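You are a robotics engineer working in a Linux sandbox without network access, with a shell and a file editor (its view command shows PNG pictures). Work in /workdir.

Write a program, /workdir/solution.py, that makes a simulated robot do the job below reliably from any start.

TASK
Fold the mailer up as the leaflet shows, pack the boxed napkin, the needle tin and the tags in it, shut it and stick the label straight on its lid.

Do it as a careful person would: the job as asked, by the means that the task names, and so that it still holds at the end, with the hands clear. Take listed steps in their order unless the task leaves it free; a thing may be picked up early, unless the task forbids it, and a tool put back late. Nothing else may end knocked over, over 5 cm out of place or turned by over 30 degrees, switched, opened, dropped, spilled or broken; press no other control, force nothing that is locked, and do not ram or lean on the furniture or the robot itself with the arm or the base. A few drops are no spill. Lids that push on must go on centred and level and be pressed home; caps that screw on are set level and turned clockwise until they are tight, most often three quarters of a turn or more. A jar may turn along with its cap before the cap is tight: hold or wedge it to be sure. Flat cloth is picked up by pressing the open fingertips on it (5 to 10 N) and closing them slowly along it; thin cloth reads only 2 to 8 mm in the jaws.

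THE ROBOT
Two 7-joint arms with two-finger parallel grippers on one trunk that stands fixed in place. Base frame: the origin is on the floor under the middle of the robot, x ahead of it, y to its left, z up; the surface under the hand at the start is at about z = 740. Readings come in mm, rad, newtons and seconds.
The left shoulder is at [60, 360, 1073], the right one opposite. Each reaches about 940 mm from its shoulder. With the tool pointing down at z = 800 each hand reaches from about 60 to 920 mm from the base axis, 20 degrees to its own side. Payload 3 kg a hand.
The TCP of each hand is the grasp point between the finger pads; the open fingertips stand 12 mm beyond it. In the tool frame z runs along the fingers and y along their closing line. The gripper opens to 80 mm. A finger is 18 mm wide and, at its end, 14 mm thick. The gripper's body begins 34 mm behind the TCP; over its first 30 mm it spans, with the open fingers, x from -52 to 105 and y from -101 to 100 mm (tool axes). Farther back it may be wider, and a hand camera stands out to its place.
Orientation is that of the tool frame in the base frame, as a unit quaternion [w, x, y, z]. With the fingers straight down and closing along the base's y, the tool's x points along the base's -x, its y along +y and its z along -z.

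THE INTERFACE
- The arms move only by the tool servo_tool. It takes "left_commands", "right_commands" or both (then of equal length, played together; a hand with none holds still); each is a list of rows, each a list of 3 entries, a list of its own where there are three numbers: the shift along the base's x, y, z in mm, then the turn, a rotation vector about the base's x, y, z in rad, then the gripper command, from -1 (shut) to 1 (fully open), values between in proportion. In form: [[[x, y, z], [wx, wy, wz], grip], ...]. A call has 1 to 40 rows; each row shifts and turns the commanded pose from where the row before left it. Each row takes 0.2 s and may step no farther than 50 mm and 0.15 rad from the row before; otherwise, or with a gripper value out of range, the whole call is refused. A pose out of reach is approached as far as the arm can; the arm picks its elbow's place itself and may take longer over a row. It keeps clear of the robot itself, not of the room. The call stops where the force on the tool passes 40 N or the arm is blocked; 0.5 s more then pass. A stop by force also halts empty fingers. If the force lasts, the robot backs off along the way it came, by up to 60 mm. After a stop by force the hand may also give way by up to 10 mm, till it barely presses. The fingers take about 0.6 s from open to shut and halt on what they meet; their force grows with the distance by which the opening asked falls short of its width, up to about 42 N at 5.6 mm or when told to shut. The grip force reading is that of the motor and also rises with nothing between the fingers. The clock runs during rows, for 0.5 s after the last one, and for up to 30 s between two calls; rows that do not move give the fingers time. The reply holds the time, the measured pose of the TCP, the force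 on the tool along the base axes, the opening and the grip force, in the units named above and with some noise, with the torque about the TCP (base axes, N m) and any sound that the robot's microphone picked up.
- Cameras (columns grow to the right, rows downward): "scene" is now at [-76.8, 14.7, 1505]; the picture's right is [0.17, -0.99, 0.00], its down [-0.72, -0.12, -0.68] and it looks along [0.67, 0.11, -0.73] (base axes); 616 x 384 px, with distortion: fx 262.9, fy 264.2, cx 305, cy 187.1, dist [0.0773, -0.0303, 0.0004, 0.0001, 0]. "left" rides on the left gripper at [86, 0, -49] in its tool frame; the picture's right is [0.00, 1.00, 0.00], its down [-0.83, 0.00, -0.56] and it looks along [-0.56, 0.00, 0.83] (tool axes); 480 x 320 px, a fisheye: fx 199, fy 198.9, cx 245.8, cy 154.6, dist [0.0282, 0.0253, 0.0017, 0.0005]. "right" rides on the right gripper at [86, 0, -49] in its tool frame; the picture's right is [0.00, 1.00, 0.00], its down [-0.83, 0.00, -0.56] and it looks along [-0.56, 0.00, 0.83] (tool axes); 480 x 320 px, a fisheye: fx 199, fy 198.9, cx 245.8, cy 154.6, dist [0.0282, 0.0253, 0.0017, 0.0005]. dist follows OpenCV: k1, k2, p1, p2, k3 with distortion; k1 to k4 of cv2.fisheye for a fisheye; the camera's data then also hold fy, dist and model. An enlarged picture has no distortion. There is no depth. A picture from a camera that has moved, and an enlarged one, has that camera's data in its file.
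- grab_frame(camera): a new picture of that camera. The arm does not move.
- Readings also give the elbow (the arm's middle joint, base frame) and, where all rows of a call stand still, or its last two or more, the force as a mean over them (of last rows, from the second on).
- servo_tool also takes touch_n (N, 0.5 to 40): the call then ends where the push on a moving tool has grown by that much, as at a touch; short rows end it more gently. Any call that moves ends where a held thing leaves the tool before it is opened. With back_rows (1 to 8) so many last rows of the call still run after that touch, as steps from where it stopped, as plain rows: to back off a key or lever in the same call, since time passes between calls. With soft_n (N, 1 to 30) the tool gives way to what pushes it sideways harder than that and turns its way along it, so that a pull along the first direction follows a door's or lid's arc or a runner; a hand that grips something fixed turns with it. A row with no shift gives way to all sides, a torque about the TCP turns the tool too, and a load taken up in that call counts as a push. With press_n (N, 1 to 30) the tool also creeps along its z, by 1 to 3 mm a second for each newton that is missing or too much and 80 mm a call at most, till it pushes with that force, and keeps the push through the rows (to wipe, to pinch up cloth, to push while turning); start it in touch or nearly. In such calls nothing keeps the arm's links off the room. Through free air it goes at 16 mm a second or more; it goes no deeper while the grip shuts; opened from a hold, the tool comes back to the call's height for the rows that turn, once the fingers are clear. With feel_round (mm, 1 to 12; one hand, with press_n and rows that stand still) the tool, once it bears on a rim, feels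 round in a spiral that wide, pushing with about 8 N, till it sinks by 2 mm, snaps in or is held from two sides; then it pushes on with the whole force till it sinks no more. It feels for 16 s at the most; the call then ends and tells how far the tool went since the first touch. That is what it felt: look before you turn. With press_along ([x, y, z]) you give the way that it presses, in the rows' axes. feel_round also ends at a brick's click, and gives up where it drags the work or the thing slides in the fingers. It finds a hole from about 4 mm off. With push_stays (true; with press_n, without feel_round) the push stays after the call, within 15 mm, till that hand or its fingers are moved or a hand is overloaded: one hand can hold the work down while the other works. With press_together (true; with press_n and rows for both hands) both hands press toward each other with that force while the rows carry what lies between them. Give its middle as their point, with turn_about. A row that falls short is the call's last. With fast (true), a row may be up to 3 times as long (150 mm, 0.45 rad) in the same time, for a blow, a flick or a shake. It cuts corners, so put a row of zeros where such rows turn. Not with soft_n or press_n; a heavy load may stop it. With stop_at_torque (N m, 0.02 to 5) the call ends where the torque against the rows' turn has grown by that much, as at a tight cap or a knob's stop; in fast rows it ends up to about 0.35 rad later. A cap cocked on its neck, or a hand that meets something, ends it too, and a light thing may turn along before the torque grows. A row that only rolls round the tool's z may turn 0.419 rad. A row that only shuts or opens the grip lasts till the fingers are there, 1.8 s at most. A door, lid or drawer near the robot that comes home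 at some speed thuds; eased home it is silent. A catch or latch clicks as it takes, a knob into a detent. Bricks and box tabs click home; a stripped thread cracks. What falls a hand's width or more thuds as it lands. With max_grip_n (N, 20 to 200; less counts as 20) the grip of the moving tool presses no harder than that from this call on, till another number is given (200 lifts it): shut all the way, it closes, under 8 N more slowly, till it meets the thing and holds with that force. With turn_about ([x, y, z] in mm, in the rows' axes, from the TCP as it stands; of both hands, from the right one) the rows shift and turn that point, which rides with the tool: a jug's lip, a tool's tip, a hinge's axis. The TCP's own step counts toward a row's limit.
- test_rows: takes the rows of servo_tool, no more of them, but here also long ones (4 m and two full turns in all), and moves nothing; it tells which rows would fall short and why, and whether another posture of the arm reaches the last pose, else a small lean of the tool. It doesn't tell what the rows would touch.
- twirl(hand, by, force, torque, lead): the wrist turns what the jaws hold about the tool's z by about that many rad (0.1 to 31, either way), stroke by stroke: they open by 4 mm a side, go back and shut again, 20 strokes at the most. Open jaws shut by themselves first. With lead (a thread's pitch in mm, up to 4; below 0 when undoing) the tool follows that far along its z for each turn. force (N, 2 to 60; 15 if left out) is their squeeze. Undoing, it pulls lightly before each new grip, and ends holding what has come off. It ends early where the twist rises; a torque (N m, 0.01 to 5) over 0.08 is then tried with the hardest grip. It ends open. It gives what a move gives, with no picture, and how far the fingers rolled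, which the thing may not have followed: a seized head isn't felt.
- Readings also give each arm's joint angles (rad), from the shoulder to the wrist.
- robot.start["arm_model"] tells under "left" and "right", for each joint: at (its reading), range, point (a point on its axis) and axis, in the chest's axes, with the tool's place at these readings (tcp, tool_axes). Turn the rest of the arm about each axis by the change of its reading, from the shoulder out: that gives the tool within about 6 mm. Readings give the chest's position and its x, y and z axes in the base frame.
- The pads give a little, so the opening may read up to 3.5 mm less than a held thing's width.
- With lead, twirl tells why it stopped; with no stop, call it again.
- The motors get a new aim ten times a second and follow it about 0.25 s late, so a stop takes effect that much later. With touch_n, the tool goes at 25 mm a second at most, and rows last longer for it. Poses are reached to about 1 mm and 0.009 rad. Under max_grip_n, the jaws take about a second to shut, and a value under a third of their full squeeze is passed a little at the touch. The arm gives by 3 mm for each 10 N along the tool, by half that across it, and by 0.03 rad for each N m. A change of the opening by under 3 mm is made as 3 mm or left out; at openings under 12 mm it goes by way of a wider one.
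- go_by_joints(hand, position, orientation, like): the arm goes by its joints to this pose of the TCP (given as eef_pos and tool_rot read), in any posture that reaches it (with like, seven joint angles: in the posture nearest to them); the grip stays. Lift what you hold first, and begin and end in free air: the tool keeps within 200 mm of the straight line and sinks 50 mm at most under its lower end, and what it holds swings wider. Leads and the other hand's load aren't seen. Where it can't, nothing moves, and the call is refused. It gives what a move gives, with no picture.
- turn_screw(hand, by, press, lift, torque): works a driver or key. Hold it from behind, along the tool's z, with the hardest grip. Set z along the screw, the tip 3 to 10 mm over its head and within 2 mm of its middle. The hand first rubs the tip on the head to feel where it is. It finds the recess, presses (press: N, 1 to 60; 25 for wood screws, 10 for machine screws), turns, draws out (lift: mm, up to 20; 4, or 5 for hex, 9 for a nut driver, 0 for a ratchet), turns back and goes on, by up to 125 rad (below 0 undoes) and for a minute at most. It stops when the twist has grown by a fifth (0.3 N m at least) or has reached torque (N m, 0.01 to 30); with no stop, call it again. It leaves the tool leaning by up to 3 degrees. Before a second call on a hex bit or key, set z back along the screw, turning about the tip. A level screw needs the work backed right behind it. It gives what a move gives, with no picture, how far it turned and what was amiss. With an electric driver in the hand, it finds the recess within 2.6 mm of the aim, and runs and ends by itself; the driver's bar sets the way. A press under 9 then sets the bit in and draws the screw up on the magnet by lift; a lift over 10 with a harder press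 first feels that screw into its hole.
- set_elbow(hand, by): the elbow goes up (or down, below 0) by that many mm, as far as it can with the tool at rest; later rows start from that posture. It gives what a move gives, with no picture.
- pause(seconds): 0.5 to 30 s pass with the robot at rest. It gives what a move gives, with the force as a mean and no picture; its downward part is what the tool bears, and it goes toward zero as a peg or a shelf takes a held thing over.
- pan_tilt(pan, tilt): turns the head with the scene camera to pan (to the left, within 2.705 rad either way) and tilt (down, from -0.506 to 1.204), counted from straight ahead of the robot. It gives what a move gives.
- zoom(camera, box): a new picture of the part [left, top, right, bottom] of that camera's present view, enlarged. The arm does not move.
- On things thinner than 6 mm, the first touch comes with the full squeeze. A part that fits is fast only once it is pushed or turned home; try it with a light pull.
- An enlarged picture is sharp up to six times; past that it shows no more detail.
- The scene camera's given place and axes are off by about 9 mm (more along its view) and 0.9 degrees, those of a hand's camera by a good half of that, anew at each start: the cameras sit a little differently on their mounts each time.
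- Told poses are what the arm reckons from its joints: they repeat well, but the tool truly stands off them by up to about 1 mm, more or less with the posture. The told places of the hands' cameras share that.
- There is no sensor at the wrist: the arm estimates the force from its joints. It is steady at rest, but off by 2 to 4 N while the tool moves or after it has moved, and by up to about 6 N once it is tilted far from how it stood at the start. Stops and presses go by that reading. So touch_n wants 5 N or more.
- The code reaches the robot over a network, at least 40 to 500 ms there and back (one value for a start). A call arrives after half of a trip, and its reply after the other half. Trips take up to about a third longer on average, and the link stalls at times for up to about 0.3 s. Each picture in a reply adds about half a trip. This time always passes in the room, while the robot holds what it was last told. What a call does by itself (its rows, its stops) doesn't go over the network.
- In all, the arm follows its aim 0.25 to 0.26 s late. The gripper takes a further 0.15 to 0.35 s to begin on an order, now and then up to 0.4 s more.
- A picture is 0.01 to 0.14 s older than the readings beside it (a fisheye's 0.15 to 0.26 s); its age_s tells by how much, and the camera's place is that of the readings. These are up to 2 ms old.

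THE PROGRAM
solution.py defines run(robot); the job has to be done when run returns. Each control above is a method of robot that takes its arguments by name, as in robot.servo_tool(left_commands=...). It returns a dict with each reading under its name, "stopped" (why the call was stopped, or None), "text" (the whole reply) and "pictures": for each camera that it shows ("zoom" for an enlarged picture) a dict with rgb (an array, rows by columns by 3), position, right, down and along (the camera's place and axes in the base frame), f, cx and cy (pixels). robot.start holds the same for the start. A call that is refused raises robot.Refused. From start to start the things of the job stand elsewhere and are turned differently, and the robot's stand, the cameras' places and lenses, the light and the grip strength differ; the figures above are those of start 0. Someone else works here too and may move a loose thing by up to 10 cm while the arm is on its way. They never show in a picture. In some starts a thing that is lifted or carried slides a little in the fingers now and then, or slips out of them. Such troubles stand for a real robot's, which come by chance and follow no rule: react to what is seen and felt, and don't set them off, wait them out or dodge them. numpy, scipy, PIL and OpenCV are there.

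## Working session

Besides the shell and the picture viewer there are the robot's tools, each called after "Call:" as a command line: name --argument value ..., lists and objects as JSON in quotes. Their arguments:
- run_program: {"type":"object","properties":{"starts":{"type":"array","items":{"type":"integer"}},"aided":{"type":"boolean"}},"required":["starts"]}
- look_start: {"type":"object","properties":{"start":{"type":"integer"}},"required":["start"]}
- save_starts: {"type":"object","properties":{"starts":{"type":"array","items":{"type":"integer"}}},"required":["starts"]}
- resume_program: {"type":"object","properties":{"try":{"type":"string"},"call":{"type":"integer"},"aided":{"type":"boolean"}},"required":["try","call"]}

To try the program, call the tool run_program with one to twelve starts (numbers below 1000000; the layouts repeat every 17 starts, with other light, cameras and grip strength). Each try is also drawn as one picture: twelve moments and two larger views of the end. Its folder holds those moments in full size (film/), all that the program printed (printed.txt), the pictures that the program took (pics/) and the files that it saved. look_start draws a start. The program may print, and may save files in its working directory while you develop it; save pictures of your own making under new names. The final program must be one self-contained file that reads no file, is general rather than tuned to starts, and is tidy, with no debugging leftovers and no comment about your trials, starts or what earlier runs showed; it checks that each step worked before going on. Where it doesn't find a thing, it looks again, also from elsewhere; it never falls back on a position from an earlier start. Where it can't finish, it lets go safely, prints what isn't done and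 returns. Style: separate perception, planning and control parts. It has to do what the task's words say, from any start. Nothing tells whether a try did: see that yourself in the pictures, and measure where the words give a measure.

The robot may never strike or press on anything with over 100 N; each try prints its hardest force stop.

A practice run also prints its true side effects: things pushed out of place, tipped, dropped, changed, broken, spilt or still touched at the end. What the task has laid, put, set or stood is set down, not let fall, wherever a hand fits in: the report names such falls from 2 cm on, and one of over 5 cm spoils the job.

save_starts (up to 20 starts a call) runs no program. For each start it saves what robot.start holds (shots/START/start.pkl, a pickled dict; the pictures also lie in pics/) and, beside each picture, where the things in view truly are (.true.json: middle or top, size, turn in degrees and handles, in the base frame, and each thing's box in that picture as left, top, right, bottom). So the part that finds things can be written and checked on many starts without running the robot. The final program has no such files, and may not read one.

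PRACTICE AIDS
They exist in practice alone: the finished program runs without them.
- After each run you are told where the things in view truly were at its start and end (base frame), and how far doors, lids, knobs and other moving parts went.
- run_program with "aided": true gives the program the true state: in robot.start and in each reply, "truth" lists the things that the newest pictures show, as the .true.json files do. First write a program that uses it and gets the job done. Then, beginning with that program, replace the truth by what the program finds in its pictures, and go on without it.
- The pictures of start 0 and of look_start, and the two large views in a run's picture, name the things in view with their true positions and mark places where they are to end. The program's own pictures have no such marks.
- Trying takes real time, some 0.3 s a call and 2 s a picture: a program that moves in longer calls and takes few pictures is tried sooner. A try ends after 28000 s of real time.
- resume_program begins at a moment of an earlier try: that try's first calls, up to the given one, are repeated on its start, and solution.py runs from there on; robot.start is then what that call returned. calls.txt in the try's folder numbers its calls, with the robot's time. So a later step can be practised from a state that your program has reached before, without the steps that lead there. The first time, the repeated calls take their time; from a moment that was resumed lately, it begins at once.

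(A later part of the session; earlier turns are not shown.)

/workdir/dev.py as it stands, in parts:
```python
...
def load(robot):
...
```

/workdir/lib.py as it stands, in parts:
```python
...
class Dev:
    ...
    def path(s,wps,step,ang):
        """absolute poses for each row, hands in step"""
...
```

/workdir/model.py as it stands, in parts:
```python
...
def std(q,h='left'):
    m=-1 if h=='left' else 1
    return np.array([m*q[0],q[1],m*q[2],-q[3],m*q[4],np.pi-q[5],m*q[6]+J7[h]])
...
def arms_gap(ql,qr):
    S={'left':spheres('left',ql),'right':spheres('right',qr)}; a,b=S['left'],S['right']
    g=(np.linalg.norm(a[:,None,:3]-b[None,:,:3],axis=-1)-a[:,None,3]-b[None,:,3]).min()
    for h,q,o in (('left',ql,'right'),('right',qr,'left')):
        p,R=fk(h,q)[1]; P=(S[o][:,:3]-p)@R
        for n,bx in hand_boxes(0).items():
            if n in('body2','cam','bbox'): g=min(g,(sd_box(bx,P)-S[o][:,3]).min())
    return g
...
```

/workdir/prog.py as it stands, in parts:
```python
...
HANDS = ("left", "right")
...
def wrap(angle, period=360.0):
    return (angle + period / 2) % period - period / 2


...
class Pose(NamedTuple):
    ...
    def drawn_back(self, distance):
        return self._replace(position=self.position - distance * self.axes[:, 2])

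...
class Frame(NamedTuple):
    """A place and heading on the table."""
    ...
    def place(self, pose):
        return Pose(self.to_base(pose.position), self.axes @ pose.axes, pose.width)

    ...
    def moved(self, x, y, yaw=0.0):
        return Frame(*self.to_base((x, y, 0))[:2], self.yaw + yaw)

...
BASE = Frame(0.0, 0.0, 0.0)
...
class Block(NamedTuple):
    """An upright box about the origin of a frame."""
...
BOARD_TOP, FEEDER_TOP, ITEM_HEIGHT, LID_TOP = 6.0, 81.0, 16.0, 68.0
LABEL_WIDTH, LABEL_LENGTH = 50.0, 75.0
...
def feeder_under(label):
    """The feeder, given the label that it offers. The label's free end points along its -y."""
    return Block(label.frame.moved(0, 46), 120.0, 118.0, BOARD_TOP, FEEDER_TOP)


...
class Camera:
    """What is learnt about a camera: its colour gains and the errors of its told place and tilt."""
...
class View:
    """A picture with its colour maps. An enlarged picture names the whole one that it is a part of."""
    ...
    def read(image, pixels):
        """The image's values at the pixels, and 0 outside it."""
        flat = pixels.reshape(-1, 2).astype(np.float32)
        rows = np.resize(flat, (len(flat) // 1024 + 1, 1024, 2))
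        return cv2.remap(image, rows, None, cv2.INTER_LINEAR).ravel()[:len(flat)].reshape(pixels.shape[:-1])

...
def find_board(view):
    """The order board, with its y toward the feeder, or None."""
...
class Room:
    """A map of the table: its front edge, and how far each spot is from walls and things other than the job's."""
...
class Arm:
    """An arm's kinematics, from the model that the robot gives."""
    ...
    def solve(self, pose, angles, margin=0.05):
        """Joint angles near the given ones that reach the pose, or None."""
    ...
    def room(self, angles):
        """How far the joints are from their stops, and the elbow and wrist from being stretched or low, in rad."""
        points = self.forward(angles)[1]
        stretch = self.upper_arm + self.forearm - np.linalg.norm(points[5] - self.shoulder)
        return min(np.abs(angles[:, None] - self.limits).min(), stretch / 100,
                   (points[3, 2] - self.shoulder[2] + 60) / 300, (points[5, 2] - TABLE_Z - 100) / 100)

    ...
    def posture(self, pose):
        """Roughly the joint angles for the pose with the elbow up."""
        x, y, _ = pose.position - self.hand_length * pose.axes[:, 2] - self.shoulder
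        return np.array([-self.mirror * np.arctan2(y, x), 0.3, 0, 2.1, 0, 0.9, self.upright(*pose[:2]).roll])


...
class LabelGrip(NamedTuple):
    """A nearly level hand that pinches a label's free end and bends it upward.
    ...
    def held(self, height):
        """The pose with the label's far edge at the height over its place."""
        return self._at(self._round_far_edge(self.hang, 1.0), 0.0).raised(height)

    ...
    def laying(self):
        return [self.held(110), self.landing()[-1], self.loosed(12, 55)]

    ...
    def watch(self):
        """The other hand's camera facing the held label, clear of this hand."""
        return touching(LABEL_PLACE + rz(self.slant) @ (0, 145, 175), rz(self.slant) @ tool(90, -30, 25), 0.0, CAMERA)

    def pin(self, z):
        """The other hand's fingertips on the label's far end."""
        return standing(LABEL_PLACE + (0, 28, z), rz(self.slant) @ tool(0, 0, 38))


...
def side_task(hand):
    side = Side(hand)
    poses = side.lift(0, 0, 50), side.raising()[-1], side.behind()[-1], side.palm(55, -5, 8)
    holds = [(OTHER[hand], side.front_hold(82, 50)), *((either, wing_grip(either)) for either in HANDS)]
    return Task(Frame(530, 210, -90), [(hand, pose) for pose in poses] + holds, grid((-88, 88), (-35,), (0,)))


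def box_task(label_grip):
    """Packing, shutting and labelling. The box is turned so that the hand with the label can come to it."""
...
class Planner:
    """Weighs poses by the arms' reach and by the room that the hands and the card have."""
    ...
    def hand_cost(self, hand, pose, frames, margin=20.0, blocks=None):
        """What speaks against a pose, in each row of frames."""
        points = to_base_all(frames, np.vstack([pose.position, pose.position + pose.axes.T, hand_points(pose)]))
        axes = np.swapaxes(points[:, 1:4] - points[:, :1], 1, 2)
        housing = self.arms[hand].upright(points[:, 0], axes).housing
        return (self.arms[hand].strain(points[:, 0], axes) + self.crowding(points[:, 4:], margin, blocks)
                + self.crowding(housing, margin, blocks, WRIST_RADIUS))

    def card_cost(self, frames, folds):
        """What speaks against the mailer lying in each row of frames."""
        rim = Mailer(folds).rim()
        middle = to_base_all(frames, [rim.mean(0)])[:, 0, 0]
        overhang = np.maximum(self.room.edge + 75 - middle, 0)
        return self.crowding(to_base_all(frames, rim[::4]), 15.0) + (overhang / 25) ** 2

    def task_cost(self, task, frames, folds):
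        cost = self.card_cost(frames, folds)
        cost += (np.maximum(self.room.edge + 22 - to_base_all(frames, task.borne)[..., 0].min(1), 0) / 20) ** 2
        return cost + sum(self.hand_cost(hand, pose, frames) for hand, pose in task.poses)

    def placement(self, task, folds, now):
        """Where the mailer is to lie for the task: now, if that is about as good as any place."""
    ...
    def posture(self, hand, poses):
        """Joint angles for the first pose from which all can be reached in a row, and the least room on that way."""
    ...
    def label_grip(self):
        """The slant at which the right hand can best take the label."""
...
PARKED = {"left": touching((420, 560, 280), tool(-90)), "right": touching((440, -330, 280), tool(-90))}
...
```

```bash
cd /workdir && cat src/p5_planner.py src/p3_planning.py
```

```text
# =============================================================================
# Planning: where to work, and how to take things
# =============================================================================

class Planner:
    """Weighs poses by the arms' reach and by the room that the hands and the card have."""

    def __init__(self, arms, room, things):
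        self.arms, self.room, self.things = arms, room, things

    def crowding(self, points, margin, blocks=None, radius=0.0):
        """0 for a set of points or balls that has the margin all round, and 1 where it touches."""
        gap = self.room.clearance(points).min(-1)
        for block in self.things.values() if blocks is None else blocks:
            gap = np.minimum(gap, block.distance(points).min(-1))
        return (np.maximum(margin + radius - gap, 0) / margin) ** 2

    def hand_cost(self, hand, pose, frames, margin=20.0, blocks=None):
        """What speaks against a pose, in each row of frames."""
        points = to_base_all(frames, np.vstack([pose.position, pose.position + pose.axes.T, hand_points(pose)]))
        axes = np.swapaxes(points[:, 1:4] - points[:, :1], 1, 2)
        housing = self.arms[hand].upright(points[:, 0], axes).housing
        return (self.arms[hand].strain(points[:, 0], axes) + self.crowding(points[:, 4:], margin, blocks)
                + self.crowding(housing, margin, blocks, WRIST_RADIUS))

    def card_cost(self, frames, folds):
        """What speaks against the mailer lying in each row of frames."""
        rim = Mailer(folds).rim()
        middle = to_base_all(frames, [rim.mean(0)])[:, 0, 0]
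        overhang = np.maximum(self.room.edge + 75 - middle, 0)
        return self.crowding(to_base_all(frames, rim[::4]), 15.0) + (overhang / 25) ** 2

    def task_cost(self, task, frames, folds):
        cost = self.card_cost(frames, folds)
        cost += (np.maximum(self.room.edge + 22 - to_base_all(frames, task.borne)[..., 0].min(1), 0) / 20) ** 2
        return cost + sum(self.hand_cost(hand, pose, frames) for hand, pose in task.poses)

    def placement(self, task, folds, now):
        """Where the mailer is to lie for the task: now, if that is about as good as any place."""
        def cost(frames):
            off = np.column_stack([frames[:, :2] - task.nominal[:2], wrap(frames[:, 2] - task.nominal.yaw)])
            way = sum(self.card_cost(np.array([now.toward(Frame(*frame), share) for frame in frames]), folds)
                      for share in (0.4, 0.7))
            return ((off / (70, 70, 14)) ** 2).sum(1) + 6 * self.task_cost(task, frames, folds) + way

        frames = task.nominal + grid(np.arange(-75, 126, 25), np.arange(-100, 126, 25), np.arange(-24, 25, 8))
        frames = frames[cost(frames).argmin()] + grid((-16, -8, 0, 8, 16), (-16, -8, 0, 8, 16), (-5, -2.5, 0, 2.5, 5))
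        costs = cost(frames)
        return now if cost(np.array([now]))[0] < costs.min() + 0.7 else Frame(*frames[costs.argmin()])

    def cage(self, now, goal):
        """A pose for each hand, in opposite notches of the flat blank, that can take it to the goal."""
        way = np.array([now.toward(goal, share) for share in np.linspace(0, 1, 5)])
        options = []
        for diagonal in (-1, 1):
            chosen, total = {}, 0.0
            for hand, side in SIDES.items():
                away = unit(now.to_local(self.arms[hand].shoulder)[:2])
                poses = [(in_corner(side, side * diagonal, tool(spin, *(lean * away))), lean)
                         for spin in (0, 90, 180, 270) for lean in (0, 12, 24)]
                costs = [self.hand_cost(hand, pose, way).max() + lean / 25 + 0.1 * self._twist(hand, pose, way)
                         for pose, lean in poses]
                chosen[hand], total = poses[np.argmin(costs)][0], total + min(costs)
            options.append((total, diagonal, chosen))
        return min(options)[2]

    def _twist(self, hand, pose, way):
        """How far the wrist is rolled from the middle of its range on a way; a jump over its stop counts heavily."""
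        arm = self.arms[hand]
        rolls = np.array([arm.posture(Frame(*frame).place(pose))[6] for frame in way])
        return np.abs(rolls - arm.limits[6].mean()).max() + 100 * (np.ptp(rolls) > np.pi)

    def carrier(self, now, goal, handles):
        """The one of the handles (hand, pose) by which the mailer can best be slid to the goal."""
        way = np.array([now.toward(goal, share) for share in np.linspace(0, 1, 4)])
        return min(handles, key=lambda handle: self.hand_cost(*handle, way).max() + 0.05 * self._twist(*handle, way))

    def posture(self, hand, poses):
        """Joint angles for the first pose from which all can be reached in a row, and the least room on that way."""
        arm, best = self.arms[hand], (None, -1.0)
        for elbow, twist, roll in itertools.product((0, -0.7, 0.7), (0, -1.6, 1.6), (-2.3, -0.8, 0.7)):
            way = [arm.posture(poses[0]) * (1, 1, 0, 1, 0, 1, 0) + (-elbow, 0, elbow, 0, twist, 0, roll)]
            for pose in poses:
                if way[-1] is not None:
                    way.append(arm.solve(pose, way[-1]))
            if way[-1] is not None:
                joints = np.concatenate([arm.forward(angles)[1][3:] for angles in way[1:]])
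                room = min(*map(arm.room, way[1:]), (self.room.clearance(joints).min() - 70) / 150)
                best = max(best, (way[1], room), key=lambda option: option[1])
        return best

    def label_grip(self):
        """The slant at which the right hand can best take the label."""
        label = self.things["label"].frame

        def merit(grip):
            poses = [label.place(pose) for pose in grip.taking()]
            crowding = self.crowding(hand_points(poses[1])[None], 30.0, [])[0]
            room = min(self.posture("right", poses)[1], 0.4)
            return room - crowding - abs(grip.slant) / 300 - 0.1 * (grip.slant > 15)

        return max((LabelGrip(slant, slant / 4.5) for slant in (0, -15, 15, -30, 30, -45, 45, -55)), key=merit)


class Picker:
    """Plans how the right hand gets an item into the box."""

    def __init__(self, planner, name, box):
        self.planner, self.box, self.item = planner, box, planner.things[name]
        self.blocks = [block for other, block in planner.things.items() if other not in (name, "board")]
        self.blocks.append(open_box(box))
        self.grips = grips(self.item, (0, -10, 10, -20, 20))

    def _hand_cost(self, pose, frames):
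        return 4 * self.planner.hand_cost("right", pose, frames, 14.0, self.blocks)

    def _grip_costs(self, frames):
        return np.array([self._hand_cost(grip.around(), frames) + abs(grip.offset) / 200
                         + 0.2 * (grip.span > self.item.width) for grip in self.grips])

    def _way_costs(self, ways):
        """What speaks against sliding the item through each series of frames, and taking it up at its end."""
        board, rim, ends = self.planner.things["board"], self.item.rim(10.0)[0], ways[:, -1]
        swept = to_base_all(ways.reshape(-1, 3), np.column_stack([rim, np.ones(len(rim))])).reshape(len(ways), -1, 3)
        blocks = [block for block in self.blocks if block.bottom < self.item.top] + [board] * (self.item.bottom < 1)
        tipped = ((board.distance(to_base_all(ends, [(0, 0, 0)]))[:, 0] > -5.9)
                  & (board.distance(swept[:, -len(rim):]).min(1) < 0))
        length = np.linalg.norm(ends[:, :2] - self.item.frame[:2], axis=1)
        return (self._grip_costs(ends).min(0) + 0.3 * tipped + length / 400
                + 4 * self.planner.crowding(swept, 6.0, blocks) + 5 * (ends[:, 0] < self.planner.room.edge + 60))

    @staticmethod
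    def _ways(start, shifts):
        return np.array([[start.moved(*(share * shift[:2])) for share in (0.1, 0.4, 0.7, 1)] for shift in shifts])

    def grip(self):
        """The best upright grip where the item lies, and what speaks against it."""
        costs = self._grip_costs([self.item.frame])[:, 0]
        return self.grips[costs.argmin()], costs.min()

    def _pushes(self):
        for heading, distance in itertools.product((0, 90, 180, 270), (25, 50, 70, 85, 110)):
            way = self._ways(self.item.frame, [rz(heading) @ (distance, 0, 0)])
            cost = self._way_costs(way)[0]
            for spin, along, across in itertools.product((0, 180), (0, -15), (0, -12, 12, -24, 24)):
                poses = pushing(self.item, heading, distance, spin, along, across)
                yield Shift(cost + max(self._hand_cost(pose, [self.item.frame])[0] for pose in poses)
                            + (abs(along) + abs(across)) / 100, *poses, False, Frame(*way[0, -1]))

    def _drags(self):
        """A leaning hand reaches farther, and one that is set askew keeps clear of more; the item turns to fit it."""
        frame = self.item.frame
        shifts = [rz(heading) @ (distance, 0, 0) for heading in range(0, 360, 15)
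                  for distance in (40, 70, 100, 135, 170, 210)]
        for offset, skew in itertools.product((-48, 48) if self.item.length > 80 else (0,), (-20, 0, 20)):
            start = frame.moved(offset, 0, skew).moved(-offset, 0)
            ways = self._ways(start, shifts)
            way_costs = self._way_costs(ways) + abs(skew) / 60 + 0.3
            for grip in grips(self.item, [offset], (0, -15, 15, -30, 30, -40, 40)):
                pose = grip.around(30 if skew else 20)
                floor = 5.0 * (hand_points(pose)[FINGER_POINTS:, 2].min() < self.item.top)
                moving = self._hand_cost(grip.around(0), ways.reshape(-1, 3)).reshape(len(ways), -1).max(1)
                costs = way_costs + abs(grip.lean) / 100 + floor + np.maximum(self._hand_cost(pose, [start]), moving)
                goal = Frame(*ways[costs.argmin(), -1])
                yield Shift(costs.min(), frame.local(start.place(pose)), frame.local(goal.place(pose)), True, goal)

    def shift(self):
        """The push or drag that best frees the item."""
        return min(itertools.chain(self._pushes(), self._drags()), key=lambda shift: shift.cost)

    def turned(self, grip):
        """Is it easier on the wrist to turn the item round on its way into the box?"""
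        arm = self.planner.arms["right"]
        roll = arm.posture(self.item.frame.place(grip.around()))[6]
        poses = [self.box.place(grip.in_box(0, turned)) for turned in (False, True)]
        return bool(np.argmin([abs(arm.posture(pose)[6] - roll) + 5 * arm.strain(*pose[:2]) for pose in poses]))


# =============================================================================
# Planning: the hands and arms
# =============================================================================

TIP, CAMERA = (0.0, 0.0, 12.0), (86.0, 0.0, -49.0)
FINGER_HALF, FINGER_THICK, FINGER_POINTS = 8.7, 14.0, 20
WRIST_RADIUS, WRIST_BULGE = 58.0, 90.0
FINGERS_DOWN = np.array([[0.0, -1, 0], [-1, 0, 0], [0, 0, -1]])


def tool(spin=0.0, lean_x=0.0, lean_y=0.0):
    """Fingers down. At spin 0 they close along x and the camera looks toward y; the hand's body leans to x and y."""
    return rx(-lean_y) @ ry(lean_x) @ rz(spin) @ FINGERS_DOWN


def touching(point, axes, width=None, part=TIP):
    """The pose that puts a part of the hand (in tool axes) on the point."""
    return Pose(np.asarray(point, float) - axes @ np.asarray(part, float), axes, width)


def standing(point, axes, width=0.0):
    """The pose that puts the lowest edge or corner of the fingertips on the point."""
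    low = -np.sign(axes[2, :2]) * (np.abs(axes[2, :2]) > 0.03) * (FINGER_HALF, width / 2 + FINGER_THICK)
    return touching(point, axes, width, (*low, TIP[2]))


def hand_points(pose):
    """Points on the outside of a hand: fingers, body, back box, camera and wrist."""
    half = (pose.width or 0.0) / 2
    points = np.concatenate([
        grid((-9, 9), (-half - 14, -half, half, half + 14), (12, 0)),
        grid((-10, 10), (-half - 25, half + 25), (-15,)),
        grid((-23, 23), np.linspace(-101, 101, 9), (-34,)),
        grid((-30, 30), np.linspace(-101, 101, 5), (-52, -100)),
        grid((-54,), (-20, 20), (-47, -84)),
        grid((77, 110), (-15, 15), (-49, -85)),
        grid((-35, 35), (-35, 35), (-150, -220))])
    return pose.position + points @ pose.axes.T


def lowest(pose):
    return hand_points(pose)[:, 2].min()


class Stance(NamedTuple):
    """An arm's span from shoulder to wrist, and its wrist's bend (as a sine), roll and housing (by its two ends)."""

    span: np.ndarray
    bend: np.ndarray
    roll: np.ndarray
    housing: np.ndarray


class Arm:
    """An arm's kinematics, from the model that the robot gives."""

    def __init__(self, start, hand):
        model = start["arm_model"][hand]
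        chest, axes = np.array(start["chest position"]), np.array(start["chest axes"])
        self.rest, self.limits = np.array(model["at"]), np.array(model["range"])
        self.points, self.axes = chest + np.array(model["point"]) @ axes, np.array(model["axis"]) @ axes
        self.tcp, self.tool = chest + np.array(model["tcp"]) @ axes, (np.array(model["tool_axes"]) @ axes).T
        self.mirror = 1 if hand == "left" else -1
        self.shoulder, elbow, wrist = self.points[[1, 3, 5]]
        self.upper_arm, self.forearm = np.linalg.norm(elbow - self.shoulder), np.linalg.norm(wrist - elbow)
        self.hand_length = (self.tcp - wrist) @ self.tool[:, 2]
        self.wrist_offset = np.linalg.norm(np.cross(self.tcp - wrist, self.tool[:, 2]))

    def forward(self, angles):
        rotation, shift, points, axes = np.eye(3), np.zeros(3), [], []
        for point, axis, angle in zip(self.points, self.axes, np.degrees(angles - self.rest)):
            points.append(rotation @ point + shift)
            axes.append(rotation @ axis)
            step = turn(axis, angle)
            shift, rotation = shift + rotation @ (point - step @ point), rotation @ step
        return Pose(rotation @ self.tcp + shift, rotation @ self.tool), np.array(points), np.array(axes)

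    def solve(self, pose, angles, margin=0.05):
        """Joint angles near the given ones that reach the pose, or None."""
        low, high = self.limits[:, 0] + margin, self.limits[:, 1] - margin
        angles = np.clip(angles, low, high)
        for _ in range(40):
            now, points, axes = self.forward(angles)
            error = np.concatenate([(pose.position - now.position) / 300,
                                    cv2.Rodrigues(pose.axes @ now.axes.T)[0].ravel()])
            if np.abs(error).max() < 2e-3:
                return angles
            jacobian = np.hstack([np.cross(axes, now.position - points) / 300, axes]).T
            for _ in range(2):
                step = jacobian.T @ np.linalg.solve(jacobian @ jacobian.T + 2e-3 * np.eye(6), error)
                jacobian[:, (angles + step < low) | (angles + step > high)] = 0
            angles = np.clip(angles + step * min(1.0, 0.4 / max(np.abs(step).max(), 1e-9)), low, high)
        return None

    def room(self, angles):
        """How far the joints are from their stops, and the elbow and wrist from being stretched or low, in rad."""
        points = self.forward(angles)[1]
        stretch = self.upper_arm + self.forearm - np.linalg.norm(points[5] - self.shoulder)
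        return min(np.abs(angles[:, None] - self.limits).min(), stretch / 100,
                   (points[3, 2] - self.shoulder[2] + 60) / 300, (points[5, 2] - TABLE_Z - 100) / 100)

    def upright(self, positions, axes):
        """How the arm stands for the poses, with its elbow up."""
        along = axes[..., 2]
        flange = positions - self.hand_length * along - self.shoulder
        radial = unit(flange * (1, 1, 0))

        def across(direction):
            return unit(direction - (direction * along).sum(-1, keepdims=True) * along)

        wrist = flange - self.wrist_offset * across(radial)
        span = np.linalg.norm(wrist, axis=-1)
        corner = (span ** 2 + self.forearm ** 2 - self.upper_arm ** 2) / (2 * span * self.forearm)
        pitch = (np.arcsin(wrist[..., 2] / span) - np.arccos(np.clip(corner, -1, 1)))[..., None]
        forearm = np.cos(pitch) * unit(wrist * (1, 1, 0)) + np.sin(pitch) * np.array([0, 0, 1])
        side = across(forearm + 0.3 * radial)
        roll = -self.mirror * np.arctan2((side * axes[..., 1]).sum(-1), -(side * axes[..., 0]).sum(-1))
        middle = self.limits[6].mean()
        joint = self.shoulder + flange - self.wrist_offset * side
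        return Stance(span, (forearm * across(radial)).sum(-1), middle + wrap(roll - middle, 2 * np.pi),
                      np.stack([joint, joint + WRIST_BULGE * np.cross(side, along)], -2))

    def strain(self, positions, axes):
        """0 for poses in easy reach, and over 1 where they get out of reach."""
        span, bend, roll, _ = self.upright(positions, axes)
        roll_room = np.diff(self.limits[6])[0] / 2 - np.abs(roll - self.limits[6].mean())
        shortfalls = ((span - (self.upper_arm + self.forearm - 32)) / 25, (265 - span) / 35,
                      (-0.15 - bend) / 0.25, (0.2 - roll_room) / 0.15)
        return sum(np.maximum(shortfall, 0) ** 2 for shortfall in shortfalls)

    def posture(self, pose):
        """Roughly the joint angles for the pose with the elbow up."""
        x, y, _ = pose.position - self.hand_length * pose.axes[:, 2] - self.shoulder
        return np.array([-self.mirror * np.arctan2(y, x), 0.3, 0, 2.1, 0, 0.9, self.upright(*pose[:2]).roll])
```

```bash
cd /workdir && cat place1.py; ls shots | head -30; ls shots/9 shots/9/pics; sed -n '/^class Room/,$p' src/p2_perception.py; for r in runs/*_start17 runs/*_start0; do grep -H -E "^== (lid|lay_label)" $r/log.txt 2>/dev/null | cut -c1-100; done | tail -6
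```

```text
from model import *
import sys
up=lambda ps,h=120:(ps[0]+[0,0,h],ps[1])
def seq():
    S=[]
    def two(n,l,r): S.append((n,l,r))
    HW=M([-30,170,3],tool(-90,-28,0))
    two('rW lift',HW,M([142,175,0],tool(90))); two('rW end',HW,M([45,175,8],tool(90,25,0)))
    PW=M([45,175,8],tool(90,25,0))
    two('lW lift',M([-142,175,0],tool(-90)),PW); two('lW end',M([-45,175,8],tool(-90,-25,0)),PW)
    HF=M([0,35,3],tool(-180,0,28))
    two('F lift',HF,M([0,-125,0],tool(0))); two('F mid',HF,M([0,-62,50],tool(0,0,-20))); two('F end',HF,M([0,-15,8],tool(0,0,-28)))
    PF=M([0,-25,10],tool(0,0,-28))
    two('T lift',M([0,285,0],tool(-180)),PF); two('tent',M([0,180,0],tool(-180)),PF); two('ridge',M([0,60,60],tool(-180,0,25)),PF); two('Z',M([0,20,15],tool(-180,0,25)),PF)
    return S
for x,y,yaw in [(480,200,-30),(480,200,-45),(480,200,-60),(560,200,-30),(560,200,-45),(560,200,-60),(560,200,-75),(560,120,-45)]:
    p=Place(x,y,yaw); t=f'{x},{y},{yaw}: '
    for n,l,r in seq():
        e=[]
        for h,ps in (('left',l),('right',r)):
            if h=='left' and n in('F lift',): p.go(h,up(M([0,35,3],tool(-135))))
            p.go(h,up(ps)); e.append(p.go(h,ps))
        t+=f"{n}:{arms_gap(p.q['left'],p.q['right']):.0f}"+''.join(f'!{h}{v:.0f}' for h,v in zip('lr',e) if v>2)+'  '
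    print(t)
0
1
10
11
12
13
14
15
16
2
3
4
5
6
7
8
9
shots/9:
pics
start.pkl

shots/9/pics:
000_left.json
000_left.png
000_left.true.json
000_right.json
000_right.png
000_right.true.json
000_scene.json
000_scene.png
000_scene.true.json
class Room:
    """A map of the table: its front edge, and how far each spot is from walls and things other than the job's."""

    CELL, CORNER, SIZE = 8.0, np.array([200.0, -900.0]), (120, 205)

    def __init__(self, scene, views, blank, board):
        cells = grid(*(self.CORNER[k] + self.CELL * np.arange(self.SIZE[k]) for k in (0, 1)), [TABLE_Z])
        x, y = cells[:, :2].T.reshape(2, *self.SIZE)
        near_blank = cv2.dilate(self._paint(blank.to_base(Mailer({}).rim()), Mailer.OWNER), np.ones((5, 5))) > 0
        near_board = board.distance(cells).reshape(self.SIZE) < 30
        lit = scene.read(scene.light * (scene.teal < WOOD), scene.project(cells)).reshape(self.SIZE)
        profile = np.percentile(lit[:, np.abs(y[0]) < 560], 70, axis=1)
        self.edge = x[np.argmax(profile > 0.78 * np.median(profile[40:70])), 0]
        wood = np.any([view.verdict(cells) < 0 for view in views], 0).reshape(self.SIZE)
        taken = ~(wood | near_blank | near_board)
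        first = np.argmax(x[:, 0] > self.edge + 30)
        taken[:first] = taken[first] & (y[0] < -400)
        taken = cv2.morphologyEx(taken.astype(np.uint8), cv2.MORPH_OPEN, np.ones((4, 4)))
        labels = cv2.connectedComponents(taken)[1]
        tall = (taken > 0) & np.isin(labels, np.concatenate([labels[-1], labels[:, 0]]))
        self._to_any, self._to_tall = self._distances(taken > 0), self._distances(tall)

    def _paint(self, points, owners):
        mask = np.zeros(self.SIZE, np.uint8)
        for owner in set(owners):
            cv2.fillPoly(mask, [np.round(self._cells(points[owners == owner])).astype(np.int32)], 1)
        return mask

    def _cells(self, points):
        return ((points[..., :2] - self.CORNER) / self.CELL)[..., ::-1]

    def _distances(self, mask):
        outside, inside = (cv2.distanceTransform(part.astype(np.uint8), cv2.DIST_L2, 5) for part in (~mask, mask))
        return (outside - inside - 0.5) * self.CELL

    def clearance(self, points):
        cells = np.clip(self._cells(points), 0, np.array(self.SIZE[::-1]) - 1)
        over_flat_things = np.maximum(View.read(self._to_any, cells), 3 * (points[..., 2] - TABLE_Z - 10))
        return np.minimum(View.read(self._to_tall, cells), over_flat_things)
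runs/099_start17/log.txt:== lid t1323.9 r1624 (539,203,-65) L90 T89 lw91  napkin(2,3,11)y0.0 le tin(
runs/099_start17/log.txt:== lay_label t1399.6 r1747 (538,202,-64) L92 T88 rw92  napkin(1,4,11)y1.0 l
runs/098_start0/log.txt:== lid t1583.2 r2004 (540,203,-63) L91 T89 lw91  napkin(3,0,11)y1.0 le tin(0
```

```bash
cd /workdir && cat model.py | head -70; python3 - <<'E'
import pickle,glob,os,collections
seen={}
for f in sorted(glob.glob('/workdir/state/n_*.pkl'),key=os.path.getmtime):
    d=pickle.load(open(f,'rb'))
    if d[0]=='survey': seen[tuple(round(v/20) for v in d[1]['mailer'][1:3])]=(os.path.basename(f),[round(v) for v in d[1]['mailer'][1:]],d[2]['edge'])
for v in seen.values(): print(v)
E
du -sh state runs; df -h /workdir | tail -1
```

```text
"""offline model: arms (IK + spheres), hands (point clouds), card panels"""
import numpy as np, cv2
from lib import *
DH=[(0,333,0),(0,0,-90),(0,316,90),(82.5,0,90),(-82.5,384,-90),(0,0,90),(88,0,90)]
LO=np.array([-2.862,-1.728,-2.862,-3.037,-2.862,0.017,-2.862]); HI=np.array([2.862,1.728,2.862,-0.105,2.862,3.717,2.862])
J7={'left':-np.pi/4,'right':np.pi/4}
BASE={'left':np.array([60,360,740.]),'right':np.array([60,-360,740.])}
def std(q,h='left'):
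    m=-1 if h=='left' else 1
    return np.array([m*q[0],q[1],m*q[2],-q[3],m*q[4],np.pi-q[5],m*q[6]+J7[h]])
RX=[rx(a) for _,_,a in DH]; TOOL={'left':rz(225),'right':rz(135)}
def Rz(t): c,s=np.cos(t),np.sin(t); return np.array([[c,-s,0],[s,c,0],[0,0,1.]])
def fk(h,q):
    p=BASE[h].copy(); R=np.eye(3); out=[]
    for (a,d,_),X,t in zip(DH,RX,q):
        p=p+R[:,0]*a; R=R@X@Rz(t); p=p+R[:,2]*d; out.append((p,R))
    return out,(p+R[:,2]*207,R@TOOL[h])
HOME={'left':std([0.007,-0.014,-0.003,2.222,0,0.934,0.005]),'right':std([0.209,-0.012,0.075,2.042,0.003,1.114,0.284],'right')}
def ik(h,q,p,R,n=12):
    q=q.copy()
    for it in range(n):
        L,(tp,tR)=fk(h,q); e=np.r_[(p-tp)/300,Rot.from_matrix(R@tR.T).as_rotvec()]
        if np.abs(e).max()<5e-4: break
        J=np.array([np.r_[np.cross(Rj[:,2],tp-pj)/300,Rj[:,2]] for pj,Rj in L]).T; w=np.ones(7)
        for _ in range(3):
            Jw=J*w; dq=w*(Jw.T@np.linalg.solve(Jw@Jw.T+2e-3*np.eye(6),e)); bad=((q+dq>HI)|(q+dq<LO))&(w>0)
            if not bad.any(): break
            w[bad]=0
        q=np.clip(q+dq*min(1,0.3/np.abs(dq).max()),LO,HI)
    return q,np.linalg.norm(e[:3])*300+np.linalg.norm(e[3:])*100
def travel(h,q,wps):
    p,R=fk(h,q)[1]; worst=0; qs=[]
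    for w in wps:
        v=Rot.from_matrix(w[1]@R.T).as_rotvec(); n=int(max(np.linalg.norm(w[0]-p)/50,np.linalg.norm(v)/0.2))+1
        for k in range(1,n+1):
            q,e=ik(h,q,p+(w[0]-p)*k/n,Rot.from_rotvec(v*k/n).as_matrix()@R); worst=max(worst,e)
        p,R=w[0],w[1]; qs.append(q)
    return q,worst
SPH={0:[(0,-80,0,58),(0,-30,0,58),(0,0,-120,58),(0,0,-170,58)],1:[(0,0,30,58),(0,0,80,58),(0,-120,0,58),(0,-170,0,58)],2:[(0,0,-60,50),(0,0,-100,58),(80,60,0,55),(80,20,0,55)],
 3:[(0,0,20,55),(0,0,60,55),(-80,95,0,58),(-80,60,0,55)],4:[(0,55,0,50),(0,80,0,48),(0,0,-220,58),(0,45,-180,45),(0,65,-130,40),(0,75,-90,42),(0,80,-50,44)],
 5:[(0,0,0,50),(45,0,0,50),(88,35,0,46),(88,-10,0,46)],6:[(0,0,70,45),(20,40,80,25),(40,20,80,25),(40,60,85,20),(60,40,85,20)]}
def spheres(h,q):
    L,_=fk(h,q); return np.array([np.r_[L[i][0]+L[i][1]@np.array(s[:3],float),s[3]] for i in SPH for s in SPH[i]])
def hand_boxes(w):
    w=w/2; B={}
    for s,k in ((1,'+'),(-1,'-')):
        B['tip'+k]=(-8.7,8.7,*sorted((s*w,s*(w+14))),-6,12); B['fin'+k]=(-10,10,*sorted((s*(w+6),s*(w+20))),-15,-6); B['root'+k]=(-10.5,10.5,*sorted((s*(w+8),s*(w+25))),-34,-15)
    B['body']=(-23,23,-101,101,-50,-34); B['body2']=(-30,30,-101,101,-105,-50); B['bbox']=(-54,-28,-20,20,-84,-47); B['cam']=(77,110,-15,15,-85,-49); B['rod']=(30,80,-5,5,-100,-70); B['wrist']=(-40,40,-40,40,-220,-105)
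    return B
def cloud(b,h=7):
    g=[np.linspace(b[2*i],b[2*i+1],max(2,int((b[2*i+1]-b[2*i])/h)+2)) for i in range(3)]
    P=np.stack(np.meshgrid(*g,indexing='ij'),-1); m=np.ones(P.shape[:3],bool); m[1:-1,1:-1,1:-1]=False
    return P[m]
def sd_box(b,P):
    b=np.array(b,float); q=np.abs(P-(b[0::2]+b[1::2])/2)-(b[1::2]-b[0::2])/2
    return np.linalg.norm(np.maximum(q,0),axis=-1)+np.minimum(q.max(-1),0)
_C={}
def hand_cloud(w):
    w=round(w)
    if w not in _C: _C[w]={k:cloud(b,4 if k[:3] in('tip','fin') else 9) for k,b in hand_boxes(w).items()}
    return _C[w]
def panels(A):
    """A: crease angles by short name -> {name:(origin,R,polygon)} in the mailer frame"""
    g=lambda k:A.get(k,0); out={}
    def add(n,par,piv,ax,poly):
        o,R,_=out[par]; Q=Rot.from_rotvec(np.array(ax,float)*rad(g(n))).as_matrix(); pv=np.array([*piv,0.])
        out[n]=(o+R@(pv-Q@pv),R@Q,np.array(poly,float))
    out['base']=(np.array([0,0,1.5]),np.eye(3),np.array([(-88,-51.5),(88,-51.5),(88,51.5),(-88,51.5)]))
    add('F','base',(0,-51.5),(-1,0,0),[(-85,-116.5),(85,-116.5),(85,-51.5),(-85,-51.5)])
    add('B','base',(0,51.5),(1,0,0),[(-85,116.5),(85,116.5),(85,51.5),(-85,51.5)])
('n_42.8_670_525.pkl', [497, 268, -34], np.float64(352.0))
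('n_39.5_671_457.pkl', [453, 135, -85], np.float64(304.0))
('n_44.4_671_536.pkl', [512, 304, -132], np.float64(400.0))
('n_49.2_671_531.pkl', [663, 214, -64], np.float64(496.0))
('n_40.7_671_533.pkl', [548, 283, -97], np.float64(400.0))
('n_39.6_671_550.pkl', [555, 323, -88], np.float64(448.0))
('n_49.2_671_484.pkl', [655, 202, -67], np.float64(448.0))
('n_44.2_671_535.pkl', [629, 234, -37], np.float64(448.0))
('n_46.0_671_514.pkl', [526, 368, -149], np.float64(344.0))
('n_49.3_671_503.pkl', [470, 221, -40], np.float64(304.0))
294M	state
2.5G	runs
/dev/vda        252G  4.2G   77G   6% /
```

```bash
cd /workdir && grep -n "def arms_gap" -A8 model.py; cat > off.py <<'E'
"""offline planners for the 17 layouts"""
import pickle,glob,os,json,numpy as np
import prog as P
from prog import *
import model as MD
EDGE=[410,350,390,445,305,355,420,420,475,490,300,435,350,388,453,345,290]
def truth(i):
    T={}
    for f in glob.glob(f'/workdir/shots/{i}/pics/*.true.json'):
        d=json.load(open(f)); d=d['things'] if isinstance(d,dict) and 'things' in d else d
        for t in d: T[t['name']]=t
    return T
ROOMS=[]
for f in sorted(glob.glob('/workdir/state/n_[345]?.*.pkl'),key=os.path.getmtime):
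    d=pickle.load(open(f,'rb'))
    if d[0]=='survey': ROOMS.append((d[1]['mailer'][1:],d[2]))
def planner(i):
    T=truth(i); st=pickle.load(open(f'/workdir/shots/{i}/start.pkl','rb'))
    arms={h:Arm(st,h) for h in HANDS}; m=T['mailer']; R=Room.__new__(Room)
    hit=[r for c,r in ROOMS if np.hypot(c[0]-m['centre'][0],c[1]-m['centre'][1])<16 and abs(wrap(c[2]-m['yaw']))<5]
    if hit: R.__dict__.update(hit[-1])
    else: R.edge=EDGE[i]; R._to_any=R._to_tall=np.full(Room.SIZE,500,np.float32)
    b=T['order board']; bf=Frame(*b['centre'][:2],b['yaw'])
    lab=Block(bf.moved(0,50),LABEL_WIDTH,LABEL_LENGTH,FEEDER_TOP,FEEDER_TOP)
    things={'board':Block(bf,190,320,0,BOARD_TOP),'label':lab,'feeder':feeder_under(lab)}
    return Planner(arms,R,things),T,bool(hit)
def gap(ql,qr): return MD.arms_gap(MD.std(ql,'left'),MD.std(qr,'right'))
OPEN={'lid':-88,'tuck':66,'left wing':90,'right wing':90,**dict.fromkeys(['front','back']+[f'{h} {p}' for h in HANDS for p in ('outer','top','inner','front ear','back ear')],89.5)}
E
cat > x2.py <<'E'
from off import *
for i in range(17):
    pl,T,real=planner(i); g=pl.label_grip(); now=pl.placement(side_task('right'),OPEN,Frame(500,210,-60)); out=f'{i} {"R" if real else "s"} edge{pl.room.edge:.0f} sl{g.slant} side{np.round(now).astype(int)} '
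    for lim,wings in((-30,1),(-30,0),(-15,0)):
        t=box_task(g); t=t._replace(poses=t.poses if wings else t.poses[:-2],nominal=Frame(540,200,-90+np.clip(g.slant,lim,15)-g.slant))
        f=pl.placement(t,OPEN,now); out+=f'| {np.round(f).astype(int)} dir{f.yaw+90+g.slant:.0f} c{pl.task_cost(t,np.array([f]),OPEN)[0]:.1f}'
    print(out)
E
python3 x2.py
```

```text
101:def arms_gap(ql,qr):
102-    S={'left':spheres('left',ql),'right':spheres('right',qr)}; a,b=S['left'],S['right']
103-    g=(np.linalg.norm(a[:,None,:3]-b[None,:,:3],axis=-1)-a[:,None,3]-b[None,:,3]).min()
104-    for h,q,o in (('left',ql,'right'),('right',qr,'left')):
105-        p,R=fk(h,q)[1]; P=(S[o][:,:3]-p)@R
106-        for n,bx in hand_boxes(0).items():
107-            if n in('body2','cam','bbox'): g=min(g,(sd_box(bx,P)-S[o][:,3]).min())
108-    return g
109-class Place:Traceback (most recent call last):
  File "/workdir/x2.py", line 3, in <module>
    pl,T,real=planner(i); g=pl.label_grip(); now=pl.placement(side_task('right'),OPEN,Frame(500,210,-60)); out=f'{i} {"R" if real else "s"} edge{pl.room.edge:.0f} sl{g.slant} side{np.round(now).astype(int)} '
              ~~~~~~~^^^
  File "/workdir/off.py", line 23, in planner
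    b=T['order board']; bf=Frame(*b['centre'][:2],b['yaw'])
      ~^^^^^^^^^^^^^^^
KeyError: 'order board'
```

```bash
cd /workdir && python3 - <<'E'
s=open('off.py').read()
s=s.replace("b=T['order board']; bf=Frame(*b['centre'][:2],b['yaw'])","""b=next((T[n] for n in ('order board','label','label feeder') if n in T),None) or (lambda f:{'name':'order board','centre':f[:2],'yaw':f[2]})(find_board(View(Camera(st['pictures']['scene']),st['pictures']['scene'])).frame)
    bf=Frame(*b['centre'][:2],b['yaw']).moved(0,{'order board':0,'label':-50,'label feeder':-96}[b['name']])""")
open('off.py','w').write(s)
E
python3 x2.py
```

```text
0 R edge400 sl-55 side[530 210 -90] | [531 192 -68] dir-32 c0.0| [540 200 -65] dir-30 c0.0| [540 200 -50] dir-15 c0.0
1 R edge344 sl15 side[521 218 -90] | [482 200 -87] dir18 c0.0| [482 200 -87] dir18 c0.0| [482 200 -87] dir18 c0.0
2 R edge400 sl15 side[530 210 -90] | [530 210 -90] dir15 c0.0| [530 210 -90] dir15 c0.0| [530 210 -90] dir15 c0.0
3 R edge448 sl-45 side[530 210 -90] | [540 200 -75] dir-30 c0.0| [540 200 -75] dir-30 c0.0| [557 200 -60] dir-15 c0.0
4 R edge304 sl15 side[530 210 -90] | [473 184 -95] dir10 c0.0| [473 184 -95] dir10 c0.0| [473 184 -95] dir10 c0.0
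5 s edge355 sl0 side[530 210 -90] | [530 210 -90] dir0 c0.0| [530 210 -90] dir0 c0.0| [530 210 -90] dir0 c0.0
6 s edge420 sl0 side[530 210 -90] | [530 210 -90] dir0 c0.0| [530 210 -90] dir0 c0.0| [530 210 -90] dir0 c0.0
7 s edge420 sl15 side[530 210 -90] | [530 210 -90] dir15 c0.0| [530 210 -90] dir15 c0.0| [530 210 -90] dir15 c0.0
8 R edge448 sl-45 side[530 210 -90] | [540 200 -75] dir-30 c0.0| [540 200 -75] dir-30 c0.0| [557 200 -60] dir-15 c0.0
9 R edge448 sl-55 side[530 210 -90] | [540 200 -70] dir-36 c0.0| [549 200 -65] dir-30 c0.0| [565 200 -50] dir-15 c0.0
10 R edge304 sl0 side[530 210 -90] | [465 209 -88] dir2 c0.0| [465 209 -88] dir2 c0.0| [465 209 -88] dir2 c0.0
11 s edge435 sl-15 side[530 210 -90] | [530 210 -90] dir-15 c0.0| [530 210 -90] dir-15 c0.0| [530 210 -90] dir-15 c0.0
12 s edge350 sl0 side[530 210 -90] | [530 210 -90] dir0 c0.0| [530 210 -90] dir0 c0.0| [530 210 -90] dir0 c0.0
13 s edge388 sl0 side[530 210 -90] | [530 210 -90] dir0 c0.0| [530 210 -90] dir0 c0.0| [530 210 -90] dir0 c0.0
14 R edge448 sl-55 side[530 210 -90] | [540 192 -70] dir-36 c0.0| [548 192 -70] dir-36 c0.0| [548 175 -68] dir-34 c0.0
15 R edge352 sl15 side[521 210 -92] | [498 200 -90] dir15 c0.0| [498 200 -90] dir15 c0.0| [498 200 -90] dir15 c0.0
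16 s edge290 sl0 side[530 210 -90] | [530 210 -90] dir0 c0.0| [530 210 -90] dir0 c0.0| [530 210 -90] dir0 c0.0
```

```bash
cd /workdir && sed -i "s/    hit=\[r for c,r in ROOMS if np.hypot(c\[0\]-m\['centre'\]\[0\],c\[1\]-m\['centre'\]\[1\])<16/    hit=[r for c,r in ROOMS if np.hypot(c[0]-m['centre'][0],c[1]-m['centre'][1])<9/" off.py && cat > x2.py <<'E'
from off import *
np.set_printoptions(precision=1,suppress=True,linewidth=200)
for i in (9,14):
    pl,T,real=planner(i); g=pl.label_grip(); t=box_task(g); print(i,real,pl.room.edge,pl.things['board'].frame)
    for f in ((548,192,-70),(560,200,-50),(590,160,-50),(590,120,-50),(560,120,-50),(590,120,-35)):
        fr=np.array([f],float); print(f,'card %.2f'%pl.card_cost(fr,OPEN)[0],np.array([pl.hand_cost(h,p,fr)[0] for h,p in t.poses]), 'tot %.2f'%pl.task_cost(t,fr,OPEN)[0])
pl,T,real=planner(0); L,R=pl.arms['left'],pl.arms['right']
park=L.solve(BASE.place(PARKED['left']),L.posture(BASE.place(PARKED['left'])))
for slant in (-55,0):
  for x,y in ((540,200),(590,160)):
    for d in (-45,-35,-25,-15,0,15,25):
        g=LabelGrip(slant,slant/4.5); f=Frame(x,y,d-90-slant)
        q,room=pl.posture('right',[f.place(p) for p in g.laying()])
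        if q is None: print(slant,d,'no right'); continue
        qr=R.solve(f.place(g.held(20)),q); out=f'sl{slant} {x},{y} dir{d} room{room:.2f} '
        last=park
        for n,p in (('watch',g.watch()),('wait',g.pin(20).drawn_back(90)),('pin',g.pin(-4))):
            P_=f.place(p); ql=L.solve(P_,L.posture(P_))
            if ql is None: out+=f' {n}:X'; continue
            out+=f' {n}: way{min(gap(last+(ql-last)*s,qr) for s in np.linspace(0,1,12)):.0f} end{gap(ql,qr):.0f} r{L.room(ql):.2f}'; last=ql
        print(out)
E
python3 x2.py
```

```text
9 True 496.0 Frame(x=np.float64(772.5147863137998), y=np.float64(-187.0960947799834), yaw=76.0)
(548, 192, -70) card 0.00 [0. 0. 0. 0. 0. 0. 0. 0.] tot 4.53
(560, 200, -50) card 0.00 [ 0.   0.   0.   0.   0.   0.   0.  10.3] tot 16.27
(590, 160, -50) card 0.00 [ 0.   0.   0.   0.   0.   0.   0.  10.9] tot 11.76
(590, 120, -50) card 0.00 [0.  0.  0.  0.  0.  0.  0.  6.1] tot 6.97
(560, 120, -50) card 0.00 [0. 0. 0. 0. 0. 0. 0. 2.] tot 8.06
(590, 120, -35) card 0.00 [ 0.   0.   0.   0.   0.8  0.   0.  14.9] tot 17.44
14 True 448.0 Frame(x=np.float64(755.0), y=np.float64(-110.0), yaw=19.0)
(548, 192, -70) card 0.00 [0. 0. 0. 0. 0. 0. 0. 0.] tot 0.05
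(560, 200, -50) card 0.00 [ 0.   0.   0.   0.   1.6  0.   0.  10.3] tot 11.88
(590, 160, -50) card 0.00 [ 0.   0.   0.   0.   5.5  0.   0.  10.9] tot 16.36
(590, 120, -50) card 0.09 [0.  0.  0.  0.  5.5 0.6 0.  6.1] tot 12.30
(560, 120, -50) card 0.00 [0.  0.  0.  0.  5.5 0.2 0.  2.1] tot 7.74
(590, 120, -35) card 0.16 [ 0.   0.   0.   0.   6.3  0.6  0.  15. ] tot 22.03
sl-55 540,200 dir-45 room0.03  watch: way86 end116 r0.38 wait: way99 end99 r0.78 pin: way51 end51 r0.83
sl-55 540,200 dir-35 room0.35  watch: way90 end90 r0.47 wait: way55 end55 r0.68 pin: way54 end54 r0.81
sl-55 540,200 dir-25 room0.53  watch: way101 end107 r0.61 wait: way54 end54 r0.64 pin: way54 end57 r0.80
sl-55 540,200 dir-15 room0.62  watch: way109 end116 r0.66 wait: way78 end78 r0.65 pin: way56 end56 r0.81
sl-55 540,200 dir0 room0.72  watch: way114 end117 r0.55 wait: way99 end99 r0.75 pin: way56 end56 r0.83
sl-55 540,200 dir15 room0.78  watch: way117 end117 r0.47 wait: way100 end100 r0.87 pin: way57 end57 r0.86
sl-55 540,200 dir25 room0.66  watch: way117 end117 r0.43 wait: way100 end100 r0.92 pin: way59 end59 r0.90
sl-55 590,160 dir-45 room0.15  watch:X wait: way7 end7 r0.15 pin: way7 end41 r0.65
sl-55 590,160 dir-35 room0.44  watch:X wait: way-8 end-8 r0.07 pin: way-8 end18 r0.62
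sl-55 590,160 dir-25 room0.56  watch: way47 end47 r0.07 wait: way31 end31 r0.03 pin: way31 end43 r0.60
sl-55 590,160 dir-15 room0.65  watch: way110 end110 r0.27 wait: way45 end45 r0.05 pin: way45 end56 r0.62
sl-55 590,160 dir0 room0.73  watch: way116 end116 r0.45 wait: way100 end100 r0.18 pin: way56 end56 r0.66
sl-55 590,160 dir15 room0.76  watch: way117 end117 r0.37 wait: way100 end100 r0.42 pin: way59 end59 r0.72
sl-55 590,160 dir25 room0.47  watch: way117 end117 r0.33 wait: way99 end99 r0.64 pin: way59 end59 r0.77
sl0 540,200 dir-45 room0.12  watch: way60 end87 r0.57 wait: way87 end103 r0.86 pin: way61 end61 r0.86
sl0 540,200 dir-35 room0.50  watch: way91 end91 r0.65 wait: way38 end38 r0.78 pin: way38 end44 r0.84
sl0 540,200 dir-25 room0.64  watch: way115 end119 r0.75 wait: way56 end56 r0.70 pin: way56 end62 r0.82
sl0 540,200 dir-15 room0.72  watch: way119 end119 r0.67 wait: way83 end83 r0.67 pin: way65 end65 r0.81
sl0 540,200 dir0 room0.79  watch: way119 end119 r0.56 wait: way103 end103 r0.72 pin: way66 end66 r0.82
sl0 540,200 dir15 room0.83  watch: way119 end119 r0.47 wait: way103 end103 r0.85 pin: way67 end67 r0.84
sl0 540,200 dir25 room0.55  watch: way119 end119 r0.43 wait: way103 end103 r0.89 pin: way69 end69 r0.86
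sl0 590,160 dir-45 room0.28  watch:X wait: way-2 end-2 r0.29 pin: way-2 end20 r0.70
sl0 590,160 dir-35 room0.56  watch: way42 end42 r0.09 wait: way7 end7 r0.16 pin: way7 end24 r0.66
sl0 590,160 dir-25 room0.67  watch: way93 end93 r0.24 wait: way45 end45 r0.09 pin: way45 end52 r0.64
sl0 590,160 dir-15 room0.73  watch: way119 end119 r0.43 wait: way54 end54 r0.07 pin: way54 end65 r0.63
sl0 590,160 dir0 room0.80  watch: way119 end119 r0.46 wait: way95 end95 r0.13 pin: way66 end66 r0.65
sl0 590,160 dir15 room0.74  watch: way119 end119 r0.38 wait: way103 end103 r0.32 pin: way68 end68 r0.69
sl0 590,160 dir25 room0.39  watch: way120 end120 r0.33 wait: way103 end103 r0.50 pin: way69 end69 r0.72
```

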